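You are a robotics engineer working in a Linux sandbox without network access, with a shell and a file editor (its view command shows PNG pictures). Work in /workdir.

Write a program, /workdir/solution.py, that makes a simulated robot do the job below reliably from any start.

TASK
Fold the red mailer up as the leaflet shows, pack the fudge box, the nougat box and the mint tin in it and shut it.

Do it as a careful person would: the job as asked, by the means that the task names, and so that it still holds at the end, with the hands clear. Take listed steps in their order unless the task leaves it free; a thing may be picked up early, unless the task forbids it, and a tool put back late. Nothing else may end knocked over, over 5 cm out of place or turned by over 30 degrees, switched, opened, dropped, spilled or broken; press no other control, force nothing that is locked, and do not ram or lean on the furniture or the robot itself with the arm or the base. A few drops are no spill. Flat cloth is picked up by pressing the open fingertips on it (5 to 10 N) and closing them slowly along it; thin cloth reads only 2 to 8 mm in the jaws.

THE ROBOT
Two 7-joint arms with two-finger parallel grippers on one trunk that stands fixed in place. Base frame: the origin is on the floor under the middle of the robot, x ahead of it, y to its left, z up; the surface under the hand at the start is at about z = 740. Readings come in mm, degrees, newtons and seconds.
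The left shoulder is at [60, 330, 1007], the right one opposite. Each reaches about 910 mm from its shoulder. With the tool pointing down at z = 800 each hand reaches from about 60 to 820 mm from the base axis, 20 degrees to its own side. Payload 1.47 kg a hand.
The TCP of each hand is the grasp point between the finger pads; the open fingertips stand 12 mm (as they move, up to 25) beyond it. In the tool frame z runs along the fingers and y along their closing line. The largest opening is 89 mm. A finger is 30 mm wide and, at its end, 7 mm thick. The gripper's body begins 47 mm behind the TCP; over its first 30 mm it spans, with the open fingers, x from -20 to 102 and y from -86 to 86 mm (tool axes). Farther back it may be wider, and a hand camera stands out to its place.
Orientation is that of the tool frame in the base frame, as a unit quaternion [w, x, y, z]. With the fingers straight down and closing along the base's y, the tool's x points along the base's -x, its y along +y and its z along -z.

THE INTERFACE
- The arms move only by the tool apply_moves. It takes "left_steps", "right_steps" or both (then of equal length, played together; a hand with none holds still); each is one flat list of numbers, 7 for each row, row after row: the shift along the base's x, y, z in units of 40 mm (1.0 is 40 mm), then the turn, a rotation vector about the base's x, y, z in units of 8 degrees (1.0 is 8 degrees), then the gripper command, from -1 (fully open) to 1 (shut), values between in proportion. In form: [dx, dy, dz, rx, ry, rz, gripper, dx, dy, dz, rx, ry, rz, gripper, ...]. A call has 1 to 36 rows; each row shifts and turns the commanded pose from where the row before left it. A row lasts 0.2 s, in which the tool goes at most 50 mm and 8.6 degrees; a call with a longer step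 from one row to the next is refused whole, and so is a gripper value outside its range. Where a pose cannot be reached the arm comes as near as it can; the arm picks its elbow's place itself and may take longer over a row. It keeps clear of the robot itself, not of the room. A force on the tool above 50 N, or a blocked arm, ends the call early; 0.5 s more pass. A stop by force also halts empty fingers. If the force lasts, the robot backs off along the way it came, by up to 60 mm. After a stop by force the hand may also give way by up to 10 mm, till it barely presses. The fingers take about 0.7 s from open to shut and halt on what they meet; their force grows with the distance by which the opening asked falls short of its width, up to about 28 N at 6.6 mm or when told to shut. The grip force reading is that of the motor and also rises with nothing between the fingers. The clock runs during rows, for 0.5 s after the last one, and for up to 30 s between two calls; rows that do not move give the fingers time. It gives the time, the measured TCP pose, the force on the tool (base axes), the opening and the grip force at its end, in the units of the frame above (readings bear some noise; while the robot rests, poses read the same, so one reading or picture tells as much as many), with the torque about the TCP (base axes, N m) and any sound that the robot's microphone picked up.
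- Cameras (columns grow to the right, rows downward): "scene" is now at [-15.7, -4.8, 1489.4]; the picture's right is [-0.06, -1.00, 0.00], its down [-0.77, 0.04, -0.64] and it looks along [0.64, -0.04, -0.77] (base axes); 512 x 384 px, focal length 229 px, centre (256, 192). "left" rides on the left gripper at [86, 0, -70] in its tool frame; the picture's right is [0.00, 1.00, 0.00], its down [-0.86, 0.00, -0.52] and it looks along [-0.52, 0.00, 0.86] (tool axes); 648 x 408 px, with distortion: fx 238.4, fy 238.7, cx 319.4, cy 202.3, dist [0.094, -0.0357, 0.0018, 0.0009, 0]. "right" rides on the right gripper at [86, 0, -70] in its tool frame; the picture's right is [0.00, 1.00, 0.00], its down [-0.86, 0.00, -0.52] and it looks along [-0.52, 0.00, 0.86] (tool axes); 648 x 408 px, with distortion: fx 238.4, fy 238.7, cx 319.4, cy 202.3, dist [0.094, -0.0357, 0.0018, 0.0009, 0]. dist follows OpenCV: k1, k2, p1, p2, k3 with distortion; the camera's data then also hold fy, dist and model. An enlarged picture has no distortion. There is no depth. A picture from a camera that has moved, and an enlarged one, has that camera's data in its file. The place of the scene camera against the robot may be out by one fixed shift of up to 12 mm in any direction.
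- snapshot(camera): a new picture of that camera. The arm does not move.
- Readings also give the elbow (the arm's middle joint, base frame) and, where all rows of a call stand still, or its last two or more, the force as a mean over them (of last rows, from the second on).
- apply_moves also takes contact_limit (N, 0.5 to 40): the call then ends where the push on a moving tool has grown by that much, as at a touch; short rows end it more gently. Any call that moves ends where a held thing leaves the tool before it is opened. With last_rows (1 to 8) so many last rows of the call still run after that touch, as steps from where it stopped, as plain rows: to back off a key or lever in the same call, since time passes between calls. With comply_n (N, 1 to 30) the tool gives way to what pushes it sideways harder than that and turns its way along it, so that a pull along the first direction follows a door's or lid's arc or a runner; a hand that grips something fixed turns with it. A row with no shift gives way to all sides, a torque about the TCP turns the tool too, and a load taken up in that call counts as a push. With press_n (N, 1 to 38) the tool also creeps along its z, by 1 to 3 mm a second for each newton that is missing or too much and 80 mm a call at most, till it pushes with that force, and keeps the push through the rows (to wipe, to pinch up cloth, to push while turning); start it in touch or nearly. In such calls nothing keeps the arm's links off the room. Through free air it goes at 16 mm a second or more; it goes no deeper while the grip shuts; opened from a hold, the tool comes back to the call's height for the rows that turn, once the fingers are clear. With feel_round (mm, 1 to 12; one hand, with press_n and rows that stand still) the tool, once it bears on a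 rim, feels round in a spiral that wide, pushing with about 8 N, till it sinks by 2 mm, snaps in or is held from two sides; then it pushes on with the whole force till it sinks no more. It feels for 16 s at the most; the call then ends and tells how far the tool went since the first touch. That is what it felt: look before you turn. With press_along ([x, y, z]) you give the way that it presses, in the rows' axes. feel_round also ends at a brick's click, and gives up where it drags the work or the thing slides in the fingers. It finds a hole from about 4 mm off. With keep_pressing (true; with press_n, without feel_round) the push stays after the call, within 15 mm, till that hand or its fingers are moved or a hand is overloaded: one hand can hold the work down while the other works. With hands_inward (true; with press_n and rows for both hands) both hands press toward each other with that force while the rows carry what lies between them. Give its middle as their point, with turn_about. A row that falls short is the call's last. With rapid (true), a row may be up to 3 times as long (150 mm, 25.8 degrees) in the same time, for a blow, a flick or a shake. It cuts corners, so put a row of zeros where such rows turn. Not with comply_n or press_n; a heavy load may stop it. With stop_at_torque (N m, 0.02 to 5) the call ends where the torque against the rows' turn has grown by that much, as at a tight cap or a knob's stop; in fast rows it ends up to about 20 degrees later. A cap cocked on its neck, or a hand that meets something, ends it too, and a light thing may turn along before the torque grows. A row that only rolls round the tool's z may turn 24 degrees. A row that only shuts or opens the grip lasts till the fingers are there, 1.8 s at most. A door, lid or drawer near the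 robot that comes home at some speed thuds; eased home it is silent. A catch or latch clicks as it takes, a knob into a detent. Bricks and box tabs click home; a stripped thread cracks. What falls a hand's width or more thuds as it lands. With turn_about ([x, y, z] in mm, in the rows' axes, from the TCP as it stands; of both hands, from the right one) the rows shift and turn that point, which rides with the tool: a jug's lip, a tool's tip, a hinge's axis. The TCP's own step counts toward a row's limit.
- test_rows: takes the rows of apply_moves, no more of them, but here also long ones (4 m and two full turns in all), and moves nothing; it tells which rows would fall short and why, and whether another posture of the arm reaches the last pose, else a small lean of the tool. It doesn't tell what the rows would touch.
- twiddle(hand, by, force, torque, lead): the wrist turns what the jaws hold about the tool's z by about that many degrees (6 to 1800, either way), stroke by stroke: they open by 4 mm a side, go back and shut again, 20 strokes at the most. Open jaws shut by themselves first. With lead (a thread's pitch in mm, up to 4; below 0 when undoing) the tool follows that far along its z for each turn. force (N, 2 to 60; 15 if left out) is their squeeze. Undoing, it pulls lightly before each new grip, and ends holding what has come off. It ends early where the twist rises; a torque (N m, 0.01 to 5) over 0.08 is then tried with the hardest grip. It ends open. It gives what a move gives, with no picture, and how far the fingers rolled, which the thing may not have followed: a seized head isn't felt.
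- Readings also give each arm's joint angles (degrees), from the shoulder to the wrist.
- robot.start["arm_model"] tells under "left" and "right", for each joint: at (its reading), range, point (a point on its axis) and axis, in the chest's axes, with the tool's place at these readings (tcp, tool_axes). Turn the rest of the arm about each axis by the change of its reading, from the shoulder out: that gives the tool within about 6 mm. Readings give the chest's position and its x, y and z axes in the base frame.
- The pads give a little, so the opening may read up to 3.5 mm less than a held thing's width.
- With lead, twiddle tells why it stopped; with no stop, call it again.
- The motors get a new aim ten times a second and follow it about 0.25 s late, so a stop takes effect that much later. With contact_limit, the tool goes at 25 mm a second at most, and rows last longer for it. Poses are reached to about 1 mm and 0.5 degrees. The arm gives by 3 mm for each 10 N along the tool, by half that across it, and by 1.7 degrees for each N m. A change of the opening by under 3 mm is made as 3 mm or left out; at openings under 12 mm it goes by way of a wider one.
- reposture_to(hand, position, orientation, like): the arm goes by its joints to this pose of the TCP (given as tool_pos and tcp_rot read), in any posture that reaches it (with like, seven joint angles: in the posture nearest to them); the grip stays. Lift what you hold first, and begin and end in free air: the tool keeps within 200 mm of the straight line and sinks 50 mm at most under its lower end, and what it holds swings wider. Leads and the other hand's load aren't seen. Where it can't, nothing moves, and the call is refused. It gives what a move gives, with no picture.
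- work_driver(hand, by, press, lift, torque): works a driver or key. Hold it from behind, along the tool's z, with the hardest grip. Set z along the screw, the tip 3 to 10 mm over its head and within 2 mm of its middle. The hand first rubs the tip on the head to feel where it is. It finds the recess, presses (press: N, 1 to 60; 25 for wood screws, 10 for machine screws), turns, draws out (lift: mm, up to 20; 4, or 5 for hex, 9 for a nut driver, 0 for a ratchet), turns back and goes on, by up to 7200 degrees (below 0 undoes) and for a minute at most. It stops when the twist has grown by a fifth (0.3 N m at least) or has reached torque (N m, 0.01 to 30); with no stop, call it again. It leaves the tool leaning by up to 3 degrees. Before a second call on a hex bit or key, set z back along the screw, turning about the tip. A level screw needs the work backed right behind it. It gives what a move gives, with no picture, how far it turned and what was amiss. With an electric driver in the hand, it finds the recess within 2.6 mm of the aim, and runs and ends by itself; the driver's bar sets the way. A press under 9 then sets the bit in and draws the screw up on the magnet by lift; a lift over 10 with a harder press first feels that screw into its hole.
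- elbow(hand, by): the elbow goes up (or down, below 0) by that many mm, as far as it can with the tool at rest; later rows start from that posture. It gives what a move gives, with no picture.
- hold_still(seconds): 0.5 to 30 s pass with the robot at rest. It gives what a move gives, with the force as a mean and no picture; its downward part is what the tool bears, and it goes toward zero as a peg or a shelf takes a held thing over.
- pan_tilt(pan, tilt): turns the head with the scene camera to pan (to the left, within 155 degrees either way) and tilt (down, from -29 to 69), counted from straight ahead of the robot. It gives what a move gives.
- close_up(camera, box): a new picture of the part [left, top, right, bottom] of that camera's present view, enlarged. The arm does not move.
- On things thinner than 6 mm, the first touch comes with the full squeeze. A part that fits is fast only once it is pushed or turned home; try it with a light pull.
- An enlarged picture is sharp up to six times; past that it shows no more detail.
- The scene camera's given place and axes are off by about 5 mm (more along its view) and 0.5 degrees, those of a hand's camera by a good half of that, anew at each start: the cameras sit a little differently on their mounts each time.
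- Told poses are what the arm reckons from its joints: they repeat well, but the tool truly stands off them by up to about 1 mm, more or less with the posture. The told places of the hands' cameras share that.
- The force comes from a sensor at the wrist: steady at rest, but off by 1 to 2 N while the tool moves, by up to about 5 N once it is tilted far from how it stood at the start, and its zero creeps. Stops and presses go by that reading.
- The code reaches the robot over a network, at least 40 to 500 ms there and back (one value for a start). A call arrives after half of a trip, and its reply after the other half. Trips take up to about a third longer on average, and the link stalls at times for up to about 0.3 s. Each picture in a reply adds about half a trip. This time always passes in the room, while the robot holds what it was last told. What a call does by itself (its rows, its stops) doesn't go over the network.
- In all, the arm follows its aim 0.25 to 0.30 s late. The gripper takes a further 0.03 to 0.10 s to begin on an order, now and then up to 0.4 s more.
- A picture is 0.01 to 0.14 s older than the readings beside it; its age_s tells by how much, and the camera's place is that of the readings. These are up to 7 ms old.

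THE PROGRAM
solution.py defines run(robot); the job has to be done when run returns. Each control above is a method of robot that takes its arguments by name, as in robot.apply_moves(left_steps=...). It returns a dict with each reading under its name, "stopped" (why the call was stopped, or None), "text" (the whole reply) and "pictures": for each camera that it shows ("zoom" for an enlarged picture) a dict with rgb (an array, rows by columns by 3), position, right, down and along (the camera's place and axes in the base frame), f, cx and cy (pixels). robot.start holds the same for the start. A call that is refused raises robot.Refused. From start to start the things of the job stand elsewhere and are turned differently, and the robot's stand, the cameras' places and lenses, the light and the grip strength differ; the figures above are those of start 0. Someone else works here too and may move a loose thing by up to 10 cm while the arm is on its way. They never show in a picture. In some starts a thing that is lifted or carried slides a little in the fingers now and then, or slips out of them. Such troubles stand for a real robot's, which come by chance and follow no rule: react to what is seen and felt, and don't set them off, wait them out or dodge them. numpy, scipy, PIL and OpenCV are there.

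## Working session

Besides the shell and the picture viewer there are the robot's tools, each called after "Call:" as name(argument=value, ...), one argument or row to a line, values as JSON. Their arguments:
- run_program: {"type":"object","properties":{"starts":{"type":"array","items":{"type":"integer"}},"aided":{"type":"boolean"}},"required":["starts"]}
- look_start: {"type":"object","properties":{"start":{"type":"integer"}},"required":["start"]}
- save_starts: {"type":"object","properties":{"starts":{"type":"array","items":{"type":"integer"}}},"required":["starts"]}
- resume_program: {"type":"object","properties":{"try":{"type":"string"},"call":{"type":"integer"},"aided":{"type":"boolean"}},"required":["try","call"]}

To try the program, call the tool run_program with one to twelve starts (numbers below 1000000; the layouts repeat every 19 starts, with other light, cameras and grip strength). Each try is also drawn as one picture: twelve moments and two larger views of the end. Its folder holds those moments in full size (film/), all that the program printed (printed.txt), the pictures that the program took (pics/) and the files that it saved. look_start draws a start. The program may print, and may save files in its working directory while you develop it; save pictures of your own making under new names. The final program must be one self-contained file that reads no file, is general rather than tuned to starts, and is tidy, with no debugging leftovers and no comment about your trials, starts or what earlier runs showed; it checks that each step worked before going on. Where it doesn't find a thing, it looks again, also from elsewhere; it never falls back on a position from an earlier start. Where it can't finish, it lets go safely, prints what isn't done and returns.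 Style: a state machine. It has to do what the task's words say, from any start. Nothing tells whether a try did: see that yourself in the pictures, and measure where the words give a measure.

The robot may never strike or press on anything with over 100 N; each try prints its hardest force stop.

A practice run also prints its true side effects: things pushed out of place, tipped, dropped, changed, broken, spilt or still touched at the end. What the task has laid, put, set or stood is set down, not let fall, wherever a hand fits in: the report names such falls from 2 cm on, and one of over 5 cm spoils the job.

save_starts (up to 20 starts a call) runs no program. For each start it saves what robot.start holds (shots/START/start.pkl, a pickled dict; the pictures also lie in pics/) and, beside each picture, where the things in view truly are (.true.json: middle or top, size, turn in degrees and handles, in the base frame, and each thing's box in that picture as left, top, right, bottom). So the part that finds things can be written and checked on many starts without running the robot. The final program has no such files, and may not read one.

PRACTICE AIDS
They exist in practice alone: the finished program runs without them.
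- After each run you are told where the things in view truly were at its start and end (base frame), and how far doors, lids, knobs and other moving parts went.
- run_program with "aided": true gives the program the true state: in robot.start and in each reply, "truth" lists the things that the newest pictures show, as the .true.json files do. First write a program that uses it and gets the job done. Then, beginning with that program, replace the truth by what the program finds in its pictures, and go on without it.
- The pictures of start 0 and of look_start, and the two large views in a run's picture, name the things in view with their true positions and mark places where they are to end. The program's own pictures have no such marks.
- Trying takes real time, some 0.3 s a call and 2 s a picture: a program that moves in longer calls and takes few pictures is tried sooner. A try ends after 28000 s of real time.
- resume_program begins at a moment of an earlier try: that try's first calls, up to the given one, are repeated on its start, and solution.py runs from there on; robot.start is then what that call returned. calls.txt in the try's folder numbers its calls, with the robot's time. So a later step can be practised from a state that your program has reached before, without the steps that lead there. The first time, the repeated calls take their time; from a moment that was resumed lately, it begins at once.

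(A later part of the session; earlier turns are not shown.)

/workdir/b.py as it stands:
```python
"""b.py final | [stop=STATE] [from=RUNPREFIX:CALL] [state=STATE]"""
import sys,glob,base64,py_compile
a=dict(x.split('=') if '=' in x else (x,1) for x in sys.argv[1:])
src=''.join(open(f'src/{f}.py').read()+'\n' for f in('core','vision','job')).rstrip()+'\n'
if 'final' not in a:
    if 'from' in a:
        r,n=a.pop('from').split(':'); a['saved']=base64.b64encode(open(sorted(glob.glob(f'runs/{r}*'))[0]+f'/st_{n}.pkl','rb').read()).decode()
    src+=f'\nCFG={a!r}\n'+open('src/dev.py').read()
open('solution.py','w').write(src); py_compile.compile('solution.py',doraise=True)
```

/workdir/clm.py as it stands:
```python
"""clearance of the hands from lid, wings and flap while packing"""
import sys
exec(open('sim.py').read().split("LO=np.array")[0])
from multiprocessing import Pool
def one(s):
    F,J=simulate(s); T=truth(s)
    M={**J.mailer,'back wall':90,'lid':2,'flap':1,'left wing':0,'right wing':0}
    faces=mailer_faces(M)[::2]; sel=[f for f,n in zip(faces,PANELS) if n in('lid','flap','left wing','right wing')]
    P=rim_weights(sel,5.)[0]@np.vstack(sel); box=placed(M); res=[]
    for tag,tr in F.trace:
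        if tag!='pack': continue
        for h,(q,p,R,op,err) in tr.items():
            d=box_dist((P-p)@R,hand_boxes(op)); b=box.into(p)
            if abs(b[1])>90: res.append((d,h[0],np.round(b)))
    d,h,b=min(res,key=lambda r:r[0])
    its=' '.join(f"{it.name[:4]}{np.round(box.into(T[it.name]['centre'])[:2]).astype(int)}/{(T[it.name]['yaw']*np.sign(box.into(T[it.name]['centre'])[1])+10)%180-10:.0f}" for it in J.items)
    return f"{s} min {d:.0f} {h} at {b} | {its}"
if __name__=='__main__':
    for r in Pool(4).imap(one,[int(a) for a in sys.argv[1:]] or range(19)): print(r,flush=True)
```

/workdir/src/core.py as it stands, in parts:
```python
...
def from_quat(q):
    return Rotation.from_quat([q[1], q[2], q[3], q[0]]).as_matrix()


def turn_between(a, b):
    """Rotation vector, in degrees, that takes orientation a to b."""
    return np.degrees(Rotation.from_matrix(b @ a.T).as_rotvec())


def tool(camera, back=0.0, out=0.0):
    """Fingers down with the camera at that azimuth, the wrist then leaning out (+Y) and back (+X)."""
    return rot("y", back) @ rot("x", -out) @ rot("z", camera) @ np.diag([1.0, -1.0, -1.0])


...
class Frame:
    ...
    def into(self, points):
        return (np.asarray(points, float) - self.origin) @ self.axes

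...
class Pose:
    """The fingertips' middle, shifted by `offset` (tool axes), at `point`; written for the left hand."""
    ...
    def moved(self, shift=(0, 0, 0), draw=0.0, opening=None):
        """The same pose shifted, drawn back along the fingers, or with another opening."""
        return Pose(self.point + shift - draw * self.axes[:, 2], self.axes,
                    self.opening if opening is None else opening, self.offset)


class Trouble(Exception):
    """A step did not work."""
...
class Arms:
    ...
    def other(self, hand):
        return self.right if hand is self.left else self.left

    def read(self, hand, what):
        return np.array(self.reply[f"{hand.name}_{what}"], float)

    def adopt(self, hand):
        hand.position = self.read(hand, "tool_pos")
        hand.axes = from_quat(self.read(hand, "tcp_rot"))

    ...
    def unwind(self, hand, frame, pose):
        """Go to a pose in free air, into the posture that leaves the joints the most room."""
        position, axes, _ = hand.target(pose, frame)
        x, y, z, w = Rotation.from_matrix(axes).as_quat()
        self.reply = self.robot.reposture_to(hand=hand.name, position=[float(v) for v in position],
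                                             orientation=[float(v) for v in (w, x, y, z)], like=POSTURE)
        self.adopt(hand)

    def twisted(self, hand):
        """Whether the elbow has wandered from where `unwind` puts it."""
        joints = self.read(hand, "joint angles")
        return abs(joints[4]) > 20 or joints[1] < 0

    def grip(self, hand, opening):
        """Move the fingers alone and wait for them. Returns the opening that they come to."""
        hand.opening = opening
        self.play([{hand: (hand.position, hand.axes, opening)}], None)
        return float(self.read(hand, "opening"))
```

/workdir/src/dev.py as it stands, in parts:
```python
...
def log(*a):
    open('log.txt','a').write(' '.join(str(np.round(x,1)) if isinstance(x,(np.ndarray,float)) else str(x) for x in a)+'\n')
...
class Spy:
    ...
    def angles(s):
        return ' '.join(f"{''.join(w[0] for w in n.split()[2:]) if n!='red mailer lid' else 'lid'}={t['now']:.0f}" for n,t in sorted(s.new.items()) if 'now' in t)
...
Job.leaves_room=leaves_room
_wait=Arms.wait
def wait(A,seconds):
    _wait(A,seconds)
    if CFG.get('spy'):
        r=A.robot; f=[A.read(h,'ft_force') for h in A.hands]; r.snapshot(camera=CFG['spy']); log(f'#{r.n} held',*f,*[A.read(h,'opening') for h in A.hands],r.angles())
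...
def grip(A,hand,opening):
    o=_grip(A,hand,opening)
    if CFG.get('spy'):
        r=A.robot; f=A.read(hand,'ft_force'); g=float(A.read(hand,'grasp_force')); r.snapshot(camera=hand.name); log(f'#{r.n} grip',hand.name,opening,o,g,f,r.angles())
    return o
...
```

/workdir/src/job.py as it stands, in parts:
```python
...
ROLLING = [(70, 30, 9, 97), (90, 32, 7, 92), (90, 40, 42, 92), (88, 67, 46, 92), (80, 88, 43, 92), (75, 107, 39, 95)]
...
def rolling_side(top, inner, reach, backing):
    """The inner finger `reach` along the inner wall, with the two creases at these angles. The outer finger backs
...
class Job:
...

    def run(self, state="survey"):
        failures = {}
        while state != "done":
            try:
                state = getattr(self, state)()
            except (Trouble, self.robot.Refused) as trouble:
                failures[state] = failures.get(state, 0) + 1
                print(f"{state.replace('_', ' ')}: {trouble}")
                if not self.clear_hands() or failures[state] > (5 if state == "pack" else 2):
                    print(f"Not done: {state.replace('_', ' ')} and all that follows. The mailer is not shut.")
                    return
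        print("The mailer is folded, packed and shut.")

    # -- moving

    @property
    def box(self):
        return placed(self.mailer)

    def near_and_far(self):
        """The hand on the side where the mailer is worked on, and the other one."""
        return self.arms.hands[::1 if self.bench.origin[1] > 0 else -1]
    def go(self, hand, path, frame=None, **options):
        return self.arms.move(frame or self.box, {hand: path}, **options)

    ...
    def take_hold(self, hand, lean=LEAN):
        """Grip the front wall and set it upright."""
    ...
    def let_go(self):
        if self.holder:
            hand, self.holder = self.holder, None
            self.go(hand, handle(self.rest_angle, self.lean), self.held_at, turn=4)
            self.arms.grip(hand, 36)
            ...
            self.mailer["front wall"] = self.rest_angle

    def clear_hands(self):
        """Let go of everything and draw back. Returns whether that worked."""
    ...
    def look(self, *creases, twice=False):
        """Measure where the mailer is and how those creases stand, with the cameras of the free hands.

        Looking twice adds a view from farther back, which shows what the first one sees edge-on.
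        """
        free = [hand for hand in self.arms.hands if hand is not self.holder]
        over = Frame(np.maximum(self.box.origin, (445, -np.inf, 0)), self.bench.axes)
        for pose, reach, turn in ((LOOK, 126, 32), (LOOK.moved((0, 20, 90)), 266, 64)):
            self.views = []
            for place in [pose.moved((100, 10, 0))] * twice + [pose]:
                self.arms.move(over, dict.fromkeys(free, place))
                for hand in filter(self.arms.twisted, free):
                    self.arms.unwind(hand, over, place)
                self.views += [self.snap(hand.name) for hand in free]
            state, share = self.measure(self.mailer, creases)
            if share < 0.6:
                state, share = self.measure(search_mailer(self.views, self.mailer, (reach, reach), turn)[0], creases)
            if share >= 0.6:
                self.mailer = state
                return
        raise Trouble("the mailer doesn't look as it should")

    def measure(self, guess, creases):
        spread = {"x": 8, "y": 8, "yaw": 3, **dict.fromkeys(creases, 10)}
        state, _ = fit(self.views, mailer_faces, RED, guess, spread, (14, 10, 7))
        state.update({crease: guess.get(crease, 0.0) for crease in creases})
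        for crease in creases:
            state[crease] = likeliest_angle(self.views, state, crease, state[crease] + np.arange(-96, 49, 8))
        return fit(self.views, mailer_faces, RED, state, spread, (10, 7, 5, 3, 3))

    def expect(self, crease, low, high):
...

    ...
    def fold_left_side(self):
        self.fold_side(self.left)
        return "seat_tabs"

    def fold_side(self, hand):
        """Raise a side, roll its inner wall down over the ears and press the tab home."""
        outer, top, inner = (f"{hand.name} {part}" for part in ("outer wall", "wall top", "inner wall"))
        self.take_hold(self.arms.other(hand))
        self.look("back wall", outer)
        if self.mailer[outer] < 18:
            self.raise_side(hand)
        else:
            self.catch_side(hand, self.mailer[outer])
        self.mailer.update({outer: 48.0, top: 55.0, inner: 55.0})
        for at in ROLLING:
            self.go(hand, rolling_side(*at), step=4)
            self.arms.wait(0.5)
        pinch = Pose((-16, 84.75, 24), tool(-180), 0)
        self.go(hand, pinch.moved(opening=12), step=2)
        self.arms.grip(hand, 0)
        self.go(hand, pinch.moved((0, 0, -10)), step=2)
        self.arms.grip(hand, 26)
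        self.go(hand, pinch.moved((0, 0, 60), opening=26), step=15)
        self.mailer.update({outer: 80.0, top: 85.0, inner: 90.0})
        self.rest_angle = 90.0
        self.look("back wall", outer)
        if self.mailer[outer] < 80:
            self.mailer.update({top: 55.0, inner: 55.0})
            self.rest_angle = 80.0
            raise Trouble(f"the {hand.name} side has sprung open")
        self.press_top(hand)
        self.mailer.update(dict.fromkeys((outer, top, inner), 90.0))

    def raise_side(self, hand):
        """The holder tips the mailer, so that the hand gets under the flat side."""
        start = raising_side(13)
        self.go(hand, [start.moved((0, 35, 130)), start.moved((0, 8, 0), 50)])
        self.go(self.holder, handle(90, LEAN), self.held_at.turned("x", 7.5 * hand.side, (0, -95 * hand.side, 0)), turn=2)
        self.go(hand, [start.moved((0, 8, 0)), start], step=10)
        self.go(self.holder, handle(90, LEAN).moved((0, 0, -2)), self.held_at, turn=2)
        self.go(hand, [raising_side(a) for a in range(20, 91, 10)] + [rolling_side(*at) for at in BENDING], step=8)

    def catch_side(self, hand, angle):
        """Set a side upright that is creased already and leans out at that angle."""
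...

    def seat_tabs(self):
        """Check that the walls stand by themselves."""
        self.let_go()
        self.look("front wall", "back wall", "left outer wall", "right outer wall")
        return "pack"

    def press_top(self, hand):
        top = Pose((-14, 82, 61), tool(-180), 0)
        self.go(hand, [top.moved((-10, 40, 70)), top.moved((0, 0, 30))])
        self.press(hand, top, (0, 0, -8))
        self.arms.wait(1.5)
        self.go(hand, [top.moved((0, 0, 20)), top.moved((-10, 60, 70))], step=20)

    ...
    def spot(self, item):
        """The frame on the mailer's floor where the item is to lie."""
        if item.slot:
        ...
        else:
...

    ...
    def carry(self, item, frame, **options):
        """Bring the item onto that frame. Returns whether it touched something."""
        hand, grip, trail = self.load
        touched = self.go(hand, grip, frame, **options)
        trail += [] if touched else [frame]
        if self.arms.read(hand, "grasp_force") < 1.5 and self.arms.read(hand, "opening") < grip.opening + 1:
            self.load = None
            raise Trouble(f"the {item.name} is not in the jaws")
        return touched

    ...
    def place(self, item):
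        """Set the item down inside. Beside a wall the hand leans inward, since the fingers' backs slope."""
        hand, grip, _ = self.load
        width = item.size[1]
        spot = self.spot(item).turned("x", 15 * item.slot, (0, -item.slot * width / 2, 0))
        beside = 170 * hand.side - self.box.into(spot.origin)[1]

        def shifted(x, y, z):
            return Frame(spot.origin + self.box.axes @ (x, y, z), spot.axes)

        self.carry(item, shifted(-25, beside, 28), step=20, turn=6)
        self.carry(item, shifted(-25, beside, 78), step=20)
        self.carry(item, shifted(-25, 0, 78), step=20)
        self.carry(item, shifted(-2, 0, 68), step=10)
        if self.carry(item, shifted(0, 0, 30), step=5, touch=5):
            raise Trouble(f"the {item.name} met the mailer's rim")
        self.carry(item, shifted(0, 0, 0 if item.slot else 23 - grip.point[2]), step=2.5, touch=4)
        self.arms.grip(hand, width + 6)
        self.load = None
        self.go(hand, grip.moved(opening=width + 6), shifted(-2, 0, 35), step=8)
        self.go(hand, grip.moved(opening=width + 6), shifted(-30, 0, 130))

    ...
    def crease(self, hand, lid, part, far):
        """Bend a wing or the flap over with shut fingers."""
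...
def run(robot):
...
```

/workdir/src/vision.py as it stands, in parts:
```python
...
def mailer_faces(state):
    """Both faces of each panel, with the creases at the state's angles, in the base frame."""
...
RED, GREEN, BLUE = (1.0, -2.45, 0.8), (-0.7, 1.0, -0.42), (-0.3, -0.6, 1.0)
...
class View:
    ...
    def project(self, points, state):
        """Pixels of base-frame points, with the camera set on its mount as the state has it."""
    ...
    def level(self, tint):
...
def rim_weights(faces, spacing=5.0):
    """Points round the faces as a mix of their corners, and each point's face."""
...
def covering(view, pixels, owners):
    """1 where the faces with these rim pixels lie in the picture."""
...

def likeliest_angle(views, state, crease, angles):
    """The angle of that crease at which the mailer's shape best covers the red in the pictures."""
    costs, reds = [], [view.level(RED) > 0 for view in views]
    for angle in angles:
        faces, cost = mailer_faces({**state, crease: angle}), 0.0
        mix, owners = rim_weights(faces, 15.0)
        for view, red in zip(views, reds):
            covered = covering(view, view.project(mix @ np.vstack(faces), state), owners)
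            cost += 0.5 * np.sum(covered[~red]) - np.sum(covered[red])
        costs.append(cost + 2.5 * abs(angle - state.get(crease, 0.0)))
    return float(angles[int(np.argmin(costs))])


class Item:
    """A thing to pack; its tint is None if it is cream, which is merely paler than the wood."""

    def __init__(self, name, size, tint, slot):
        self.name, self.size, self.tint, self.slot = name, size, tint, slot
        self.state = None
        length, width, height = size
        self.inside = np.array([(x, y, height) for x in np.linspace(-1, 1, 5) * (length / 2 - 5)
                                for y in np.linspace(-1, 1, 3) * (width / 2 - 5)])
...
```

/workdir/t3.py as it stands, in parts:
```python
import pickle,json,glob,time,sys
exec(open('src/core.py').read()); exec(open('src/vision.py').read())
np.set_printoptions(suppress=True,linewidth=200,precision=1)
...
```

```bash
cd /workdir && grep -H -E "HAND GAP|JOINT" runs/047_start*/log.txt | cut -c6-100 | head -30; python3 - <<'E'
s=open('src/job.py').read()
# state machine: bounded visits
old=s[s.index('    def run(self, state="survey"):'):s.index('    # -- moving')]
new='''    def run(self, state="survey"):
        visits = {}
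        while state != "done":
            visits[state] = visits.get(state, 0) + 1
            if visits[state] > (9 if state == "pack" else 4):
                break
            try:
                state = getattr(self, state)()
            except (Trouble, self.robot.Refused) as trouble:
                print(f"{state.replace('_', ' ')}: {trouble}")
                if not self.clear_hands():
                    break
        if state == "done":
            print("The mailer is folded, packed and shut.")
        else:
            self.clear_hands()
            print(f"Not done: {state.replace('_', ' ')} and all that follows. The mailer is not shut.")

'''
s=s.replace(old,new)
s=s.replace('''                for hand in filter(self.arms.twisted, free):
                    self.arms.unwind(hand, over, place)
''','''                for hand in free:
                    self.arms.settle(hand, over, place)
''')
s=s.replace('''            state[crease] = likeliest_angle(self.views, state, crease, state[crease] + np.arange(-96, 49, 8))
''','''            state = likeliest_bend(self.views, state, crease, state[crease] + np.arange(-96, 49, 8))
''')
old=s[s.index('    def fold_side(self, hand):'):s.index('    def raise_side(self, hand):')]
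new='''    def fold_side(self, hand):
        """Raise a side, roll its inner wall down over the ears and press the tab home."""
        side = f"{hand.name} outer wall"
        if not self.holder:
            self.look("front wall", side)
        if self.mailer.get(side, 0) < 80:
            self.take_hold(self.arms.other(hand))
            self.look("back wall", side)
            if self.mailer[side] < 18:
                self.raise_side(hand)
            else:
                self.catch_side(hand, self.mailer[side])
            self.mailer.update(bent(side, 48.0))
            self.roll_side(hand)
            self.mailer.update(bent(side, 88.0))
            self.look("back wall", side)
            self.expect(side, 80, 100)
            self.rest_angle = 90.0
        self.press_top(hand)

    def roll_side(self, hand):
        for at in ROLLING:
            self.go(hand, rolling_side(*at), step=4)
            self.arms.wait(0.5)
        pinch = Pose((-16, 84.75, 24), tool(-180), 0)
        self.go(hand, pinch.moved(opening=13), step=2)
        if self.arms.grip(hand, 0) > 14:
            raise Trouble("the side is not between the fingers")
        self.go(hand, pinch.moved((0, 0, -10)), step=2)
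        self.arms.grip(hand, 26)
        self.go(hand, pinch.moved((0, 0, 60), opening=26), step=15)

'''
s=s.replace(old,new)
old=s[s.index('    def seat_tabs(self):'):s.index('    def press_top(self, hand):')]
new='''    def check_sides(self):
        """The sides have to stand by themselves."""
        self.let_go()
        self.look("back wall", "left outer wall", "right outer wall")
        for hand in self.arms.hands:
            if self.mailer[f"{hand.name} outer wall"] < 80:
                return f"fold_{hand.name}_side"
        self.mailer.update({"left outer wall": 90.0, "right outer wall": 90.0})
        return "pack"

'''
s=s.replace(old,new).replace('return "seat_tabs"','return "check_sides"')
s=s.replace('''        self.carry(item, shifted(-25, beside, 28), step=20, turn=6)
        self.carry(item, shifted(-25, beside, 78), step=20)
        self.carry(item, shifted(-25, 0, 78), step=20)
''','''        self.carry(item, shifted(-25, aside(max(300, abs(self.box.into(trail[0].origin)[1]))), 28), step=20, turn=6)
        self.carry(item, shifted(-25, aside(170), 28), step=20)
        self.carry(item, shifted(-25, aside(170), 78), step=20)
        self.carry(item, shifted(-25, 0, 78), step=20)
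''')
s=s.replace('''        hand, grip, _ = self.load
        width = item.size[1]
''','''        hand, grip, trail = self.load
        width = item.size[1]
''')
s=s.replace('''        beside = 170 * hand.side - self.box.into(spot.origin)[1]

''','''
        def aside(y):
            return y * hand.side - self.box.into(spot.origin)[1]

''')
s=s.replace('''        """Set the item down inside. Beside a wall the hand leans inward, since the fingers' backs slope."""''','''        """Turn the item where the camera clears the wing, carry it low, and set it down inside.

        Beside a wall the hand leans inward, since the fingers' backs slope.
        """''')
open('src/job.py','w').write(s)

c=open('src/core.py').read()
old=c[c.index('    def twisted(self, hand):'):c.index('    def grip(self, hand, opening):')]
new='''    def settle(self, hand, frame, pose):
        """At a pose in free air, undo what stops and long moves have left: a wandered elbow, or a shifted aim."""
        joints = self.read(hand, "joint angles")
        if abs(joints[4]) > 20 or joints[1] < 0:
            self.unwind(hand, frame, pose)
        elif np.linalg.norm(self.read(hand, "tool_pos") - hand.position) > 1.2:
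            self.adopt(hand)

'''
c=c.replace(old,new)
open('src/core.py','w').write(c)

v=open('src/vision.py').read()
old=v[v.index('def likeliest_angle('):v.index('class Item:')]
new='''def bent(crease, angle):
    """A state's entries for a crease at that angle. A side lies flat, hangs open half rolled, or is shut."""
    if "outer wall" not in crease:
        return {crease: angle}
    upper = 0.0 if angle < 18 else 55.0 if angle < 76 else 90.0
    return {crease: angle, crease.replace("outer wall", "wall top"): upper, crease.replace("outer", "inner"): upper}


def likeliest_bend(views, state, crease, angles):
    """The state with that crease at the angle at which the mailer's shape best covers the red in the pictures."""
    costs, reds = [], [view.level(RED) > 0 for view in views]
    for angle in angles:
        faces, cost = mailer_faces({**state, **bent(crease, angle)}), 0.0
        mix, owners = rim_weights(faces, 15.0)
        for view, red in zip(views, reds):
            covered = covering(view, view.project(mix @ np.vstack(faces), state), owners)
            cost += 0.5 * np.sum(covered[~red]) - np.sum(covered[red])
        costs.append(cost + 2.5 * abs(angle - state[crease]))
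    return {**state, **bent(crease, float(angles[int(np.argmin(costs))]))}


'''
v=v.replace(old,new)
open('src/vision.py','w').write(v)
d=open('src/dev.py').read().replace('seat_tabs','check_sides')
d=d.replace('''_wait=Arms.wait''','''_settle=Arms.settle
def settle(A,hand,frame,pose):
    e=A.read(hand,'tool_pos')-hand.position; a=turn_between(hand.axes,from_quat(A.read(hand,'tcp_rot')))
    if np.linalg.norm(e)>1.2 or np.linalg.norm(a)>0.8: log(f'#{A.robot.n} drift',hand.name,e,a)
    _settle(A,hand,frame,pose)
Arms.settle=settle
_wait=Arms.wait''')
open('src/dev.py','w').write(d)
E
grep -n "def pack" -A62 src/job.py | head -5; python3 b.py final; python3 clm.py | cut -c1-40
```

```text
047_start1/log.txt:#54 JOINT right [-89   2 163 157 -71  36  47]
047_start10/log.txt:#237 JOINT left [-103   75   82  132  -45   61 -168]
047_start10/log.txt:#239 JOINT left [ -98   76   76  135  -50   53 -164]
047_start12/log.txt:#172 JOINT right [-102   76   82  128  -45   64 -169]
047_start12/log.txt:#174 JOINT right [ -98   77   76  131  -50   56 -166]
047_start12/log.txt:#221 JOINT right [ -97   96   76  132  -46   56 -166]
047_start12/log.txt:#222 JOINT right [ -96   95   77  133  -46   55 -165]
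047_start5/log.txt:#316 JOINT left [ -83   65   77  131  -36   44 -164]
047_start6/log.txt:#208 HAND GAP -7.6
532:    def pack(self):
533-        """Pack the next item: the two outer ones first, then the one between them."""
534-        item = self.items[len(self.packed)]
535-        if not self.lies_inside(item):
536-            self.pick(item)
0 min 17 r at [-35. -95. 163.] | fudg[  
1 min 17 r at [-35. -95. 163.] | fudg[ -
2 min 17 r at [-35. -95. 163.] | fudg[  
3 min 17 r at [-35. -95. 163.] | fudg[  
4 min 17 r at [-35. -95. 163.] | fudg[  
5 min 17 r at [-35. -95. 163.] | fudg[  
6 min 17 r at [-35. -95. 163.] | fudg[ -
7 min 17 r at [-35. -95. 163.] | fudg[  
8 min 17 r at [-35. -95. 163.] | fudg[  
9 min 17 r at [-35. -95. 163.] | fudg[  
10 min 17 r at [-35. -95. 163.] | fudg[ 
11 min 17 r at [-35. -95. 163.] | fudg[ 
12 min 17 r at [-35. -95. 163.] | fudg[ 
13 min 10 r at [  73. -250.   29.] | fud
14 min 17 r at [-35. -95. 163.] | fudg[ 
15 min 17 r at [-35. -95. 163.] | fudg[ 
16 min 17 r at [-35. -95. 163.] | fudg[ 
17 min 17 r at [-35. -95. 163.] | fudg[ 
18 min 17 r at [-35. -95. 163.] | fudg[ 
```

```bash
cd /workdir && ls && wc -l src/*.py solution.py && cat b.py && cat src/core.py
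```

```text
__pycache__
b.py
clm.py
clr.py
dev.py
e.py
e1.py
fake.py
last.sh
lay.py
lg.sh
lib0.py
mont.py
mv.py
off.py
pics
post.py
runs
rv.py
shots
sim.py
solution.py
src
start0
summ.py
t1.py
t2.py
t3.py
t4.py
t5.py
ti.py
vis.py
   217 src/core.py
   153 src/dev.py
   759 src/job.py
   636 src/job_v1.py
   280 src/mech_old.py
   280 src/mech_old2.py
   312 src/vision.py
  1290 solution.py
  3927 total
"""b.py final | [stop=STATE] [from=RUNPREFIX:CALL] [state=STATE]"""
import sys,glob,base64,py_compile
a=dict(x.split('=') if '=' in x else (x,1) for x in sys.argv[1:])
src=''.join(open(f'src/{f}.py').read()+'\n' for f in('core','vision','job')).rstrip()+'\n'
if 'final' not in a:
    if 'from' in a:
        r,n=a.pop('from').split(':'); a['saved']=base64.b64encode(open(sorted(glob.glob(f'runs/{r}*'))[0]+f'/st_{n}.pkl','rb').read()).decode()
    src+=f'\nCFG={a!r}\n'+open('src/dev.py').read()
open('solution.py','w').write(src); py_compile.compile('solution.py',doraise=True)
import numpy as np
import cv2
from scipy.spatial.transform import Rotation

# ---------------------------------------------------------------- geometry

MIRROR = np.diag([1.0, -1.0, 1.0])
AXES = {"x": (1.0, 0.0, 0.0), "y": (0.0, 1.0, 0.0), "z": (0.0, 0.0, 1.0)}
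OPEN = 88.9
POSTURE = [-100.0, 60.0, 92.0, 148.0, 0.0, 45.0, -95.0]  # elbow outward, every joint far from its ends


def sin(deg):
    return np.sin(np.radians(deg))


def cos(deg):
    return np.cos(np.radians(deg))


def rot(axis, deg):
    axis = np.array(AXES[axis] if isinstance(axis, str) else axis, float)
    return Rotation.from_rotvec(axis * np.radians(deg)).as_matrix()


def from_quat(q):
    return Rotation.from_quat([q[1], q[2], q[3], q[0]]).as_matrix()


def turn_between(a, b):
    """Rotation vector, in degrees, that takes orientation a to b."""
    return np.degrees(Rotation.from_matrix(b @ a.T).as_rotvec())


def tool(camera, back=0.0, out=0.0):
    """Fingers down with the camera at that azimuth, the wrist then leaning out (+Y) and back (+X)."""
    return rot("y", back) @ rot("x", -out) @ rot("z", camera) @ np.diag([1.0, -1.0, -1.0])


def tip_length(opening):
    """How far the fingertips stand beyond the TCP; the fingers swing on 55 mm links."""
    return np.sqrt(55.0 ** 2 - (opening / 2 - 8.9) ** 2) - 29.6


class Frame:
    def __init__(self, origin=(0, 0, 0), axes=np.eye(3)):
        self.origin = np.array(origin, float)
        self.axes = np.array(axes, float)

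    @property
    def yaw(self):
        return np.degrees(np.arctan2(self.axes[1, 0], self.axes[0, 0]))

    def out(self, points):
        return np.asarray(points, float) @ self.axes.T + self.origin

    def into(self, points):
        return (np.asarray(points, float) - self.origin) @ self.axes

    def turned(self, axis, deg, about=(0, 0, 0)):
        """The frame turned about one of its own axes, laid through its point `about`."""
        axes = self.axes @ rot(axis, deg)
        return Frame(self.out(about) - axes @ np.array(about, float), axes)


class Pose:
    """The fingertips' middle, shifted by `offset` (tool axes), at `point`; written for the left hand."""

    def __init__(self, point, axes, opening, offset=(0, 0, 0)):
        self.point = np.array(point, float)
        self.axes = axes
        self.opening = opening
        self.offset = np.array(offset, float)

    def moved(self, shift=(0, 0, 0), draw=0.0, opening=None):
        """The same pose shifted, drawn back along the fingers, or with another opening."""
        return Pose(self.point + shift - draw * self.axes[:, 2], self.axes,
                    self.opening if opening is None else opening, self.offset)


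class Trouble(Exception):
    """A step did not work."""


# ---------------------------------------------------------------- arms

class Hand:
    def __init__(self, name, side):
        self.name = name
        self.side = side
        self.flip = np.eye(3) if side > 0 else MIRROR
        self.position = self.axes = self.opening = None

    def target(self, pose, frame):
        """TCP position, axes and opening in the base frame."""
        axes = frame.axes @ self.flip @ pose.axes @ self.flip
        reach = self.flip @ pose.offset + (0, 0, tip_length(pose.opening))
        return frame.out(self.flip @ pose.point) - axes @ reach, axes, pose.opening


class Arms:
    def __init__(self, robot):
        self.robot = robot
        self.left, self.right = Hand("left", 1), Hand("right", -1)
        self.hands = (self.left, self.right)
        self.reply = robot.start if "left_tool_pos" in robot.start else robot.hold_still(seconds=0.5)
        for hand in self.hands:
            self.adopt(hand)
            self.hand_opening(hand)

    def hand_opening(self, hand):
        hand.opening = 0.0 if self.read(hand, "grasp_force") > 15 else float(self.read(hand, "opening"))

    def other(self, hand):
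        return self.right if hand is self.left else self.left

    def read(self, hand, what):
        return np.array(self.reply[f"{hand.name}_{what}"], float)

    def adopt(self, hand):
        hand.position = self.read(hand, "tool_pos")
        hand.axes = from_quat(self.read(hand, "tcp_rot"))

    def tip(self, hand, frame, offset=(0, 0, 0)):
        """Where the fingertips are, as a Pose would give it."""
        reach = hand.flip @ np.array(offset, float) + (0, 0, tip_length(self.read(hand, "opening")))
        point = self.read(hand, "tool_pos") + from_quat(self.read(hand, "tcp_rot")) @ reach
        return hand.flip @ frame.into(point)

    def force(self, hand, frame):
        return hand.flip @ (self.read(hand, "ft_force") @ frame.axes)

    def wait(self, seconds):
        self.reply = self.robot.hold_still(seconds=seconds)

    def move(self, frame, paths, step=30.0, turn=7.5, touch=None):
        """Lead each hand through its poses, `step` mm a row. Returns whether a touch of `touch` N ended it."""
        paths = {hand: path if isinstance(path, list) else [path] for hand, path in paths.items()}
        legs = [{hand: hand.target(path[min(k, len(path) - 1)], frame) for hand, path in paths.items()}
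                for k in range(max(map(len, paths.values())))]
        return self.follow(legs, step, turn, touch)

    def shift(self, hand, by):
        self.follow([{hand: (hand.position + by, hand.axes, hand.opening)}], 15.0, 7.5)

    def follow(self, legs, step, turn, touch=None):
        hands = list(legs[0])
        marks = []
        now = {hand: (hand.position, hand.axes, hand.opening) for hand in hands}
        for leg in legs:
            count = int(np.ceil(max(1.0, *(np.linalg.norm(leg[h][0] - now[h][0]) / step for h in hands),
                                    *(np.linalg.norm(turn_between(now[h][1], leg[h][1])) / turn for h in hands))))
            for k in range(1, count + 1):
                marks.append({h: (now[h][0] + (leg[h][0] - now[h][0]) * k / count,
                                  Rotation.from_rotvec(np.radians(turn_between(now[h][1], leg[h][1])) * k / count)
                                  .as_matrix() @ now[h][1],
                                  now[h][2] + (leg[h][2] - now[h][2]) * k / count) for h in hands})
            now = leg
        for _ in range(6):
            marks, stop = self.play(marks, touch)
            if not marks and not stop:
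                return False
            if stop and "left the tool" not in stop:
                if touch:
                    return True
                raise Trouble(f"an arm was stopped: {stop}")
            marks = marks or [now]
        raise Trouble("an arm kept stopping")

    def play(self, marks, touch):
        """Send the marks as rows. Returns those not reached and why."""
        options = {"contact_limit": touch} if touch else {}
        while marks:
            batch, marks = marks[:36], marks[36:]
            steps = {}
            for hand in batch[0]:
                rows = []
                for mark in batch:
                    position, axes, opening = mark[hand]
                    rows += [*(position - hand.position) / 40, *turn_between(hand.axes, axes) / 8,
                             np.clip(1 - 2 * opening / OPEN, -1, 1)]
                    hand.position, hand.axes, hand.opening = position, axes, opening
                steps[hand.name + "_steps"] = [float(value) for value in rows]
            self.reply = self.robot.apply_moves(**steps, **options)
            if self.reply["stopped"]:
                for hand in batch[0]:
                    self.adopt(hand)
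                gaps = [sum(np.linalg.norm(mark[h][0] - h.position) + np.linalg.norm(turn_between(h.axes, mark[h][1]))
                            for h in mark) for mark in batch]
                return batch[int(np.argmin(gaps)):] + marks, str(self.reply["stopped"])
            if "out of reach" in self.reply["text"]:
                for hand in batch[0]:
                    self.adopt(hand)
                raise Trouble("a pose is out of reach")
        return [], None

    def unwind(self, hand, frame, pose):
        """Go to a pose in free air, into the posture that leaves the joints the most room."""
        position, axes, _ = hand.target(pose, frame)
        x, y, z, w = Rotation.from_matrix(axes).as_quat()
        self.reply = self.robot.reposture_to(hand=hand.name, position=[float(v) for v in position],
                                             orientation=[float(v) for v in (w, x, y, z)], like=POSTURE)
        self.adopt(hand)

    def settle(self, hand, frame, pose):
        """At a pose in free air, undo what stops and long moves have left: a wandered elbow, or a shifted aim."""
        joints = self.read(hand, "joint angles")
        if abs(joints[4]) > 20 or joints[1] < 0:
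            self.unwind(hand, frame, pose)
        elif np.linalg.norm(self.read(hand, "tool_pos") - hand.position) > 1.2:
            self.adopt(hand)

    def grip(self, hand, opening):
        """Move the fingers alone and wait for them. Returns the opening that they come to."""
        hand.opening = opening
        self.play([{hand: (hand.position, hand.axes, opening)}], None)
        return float(self.read(hand, "opening"))
```

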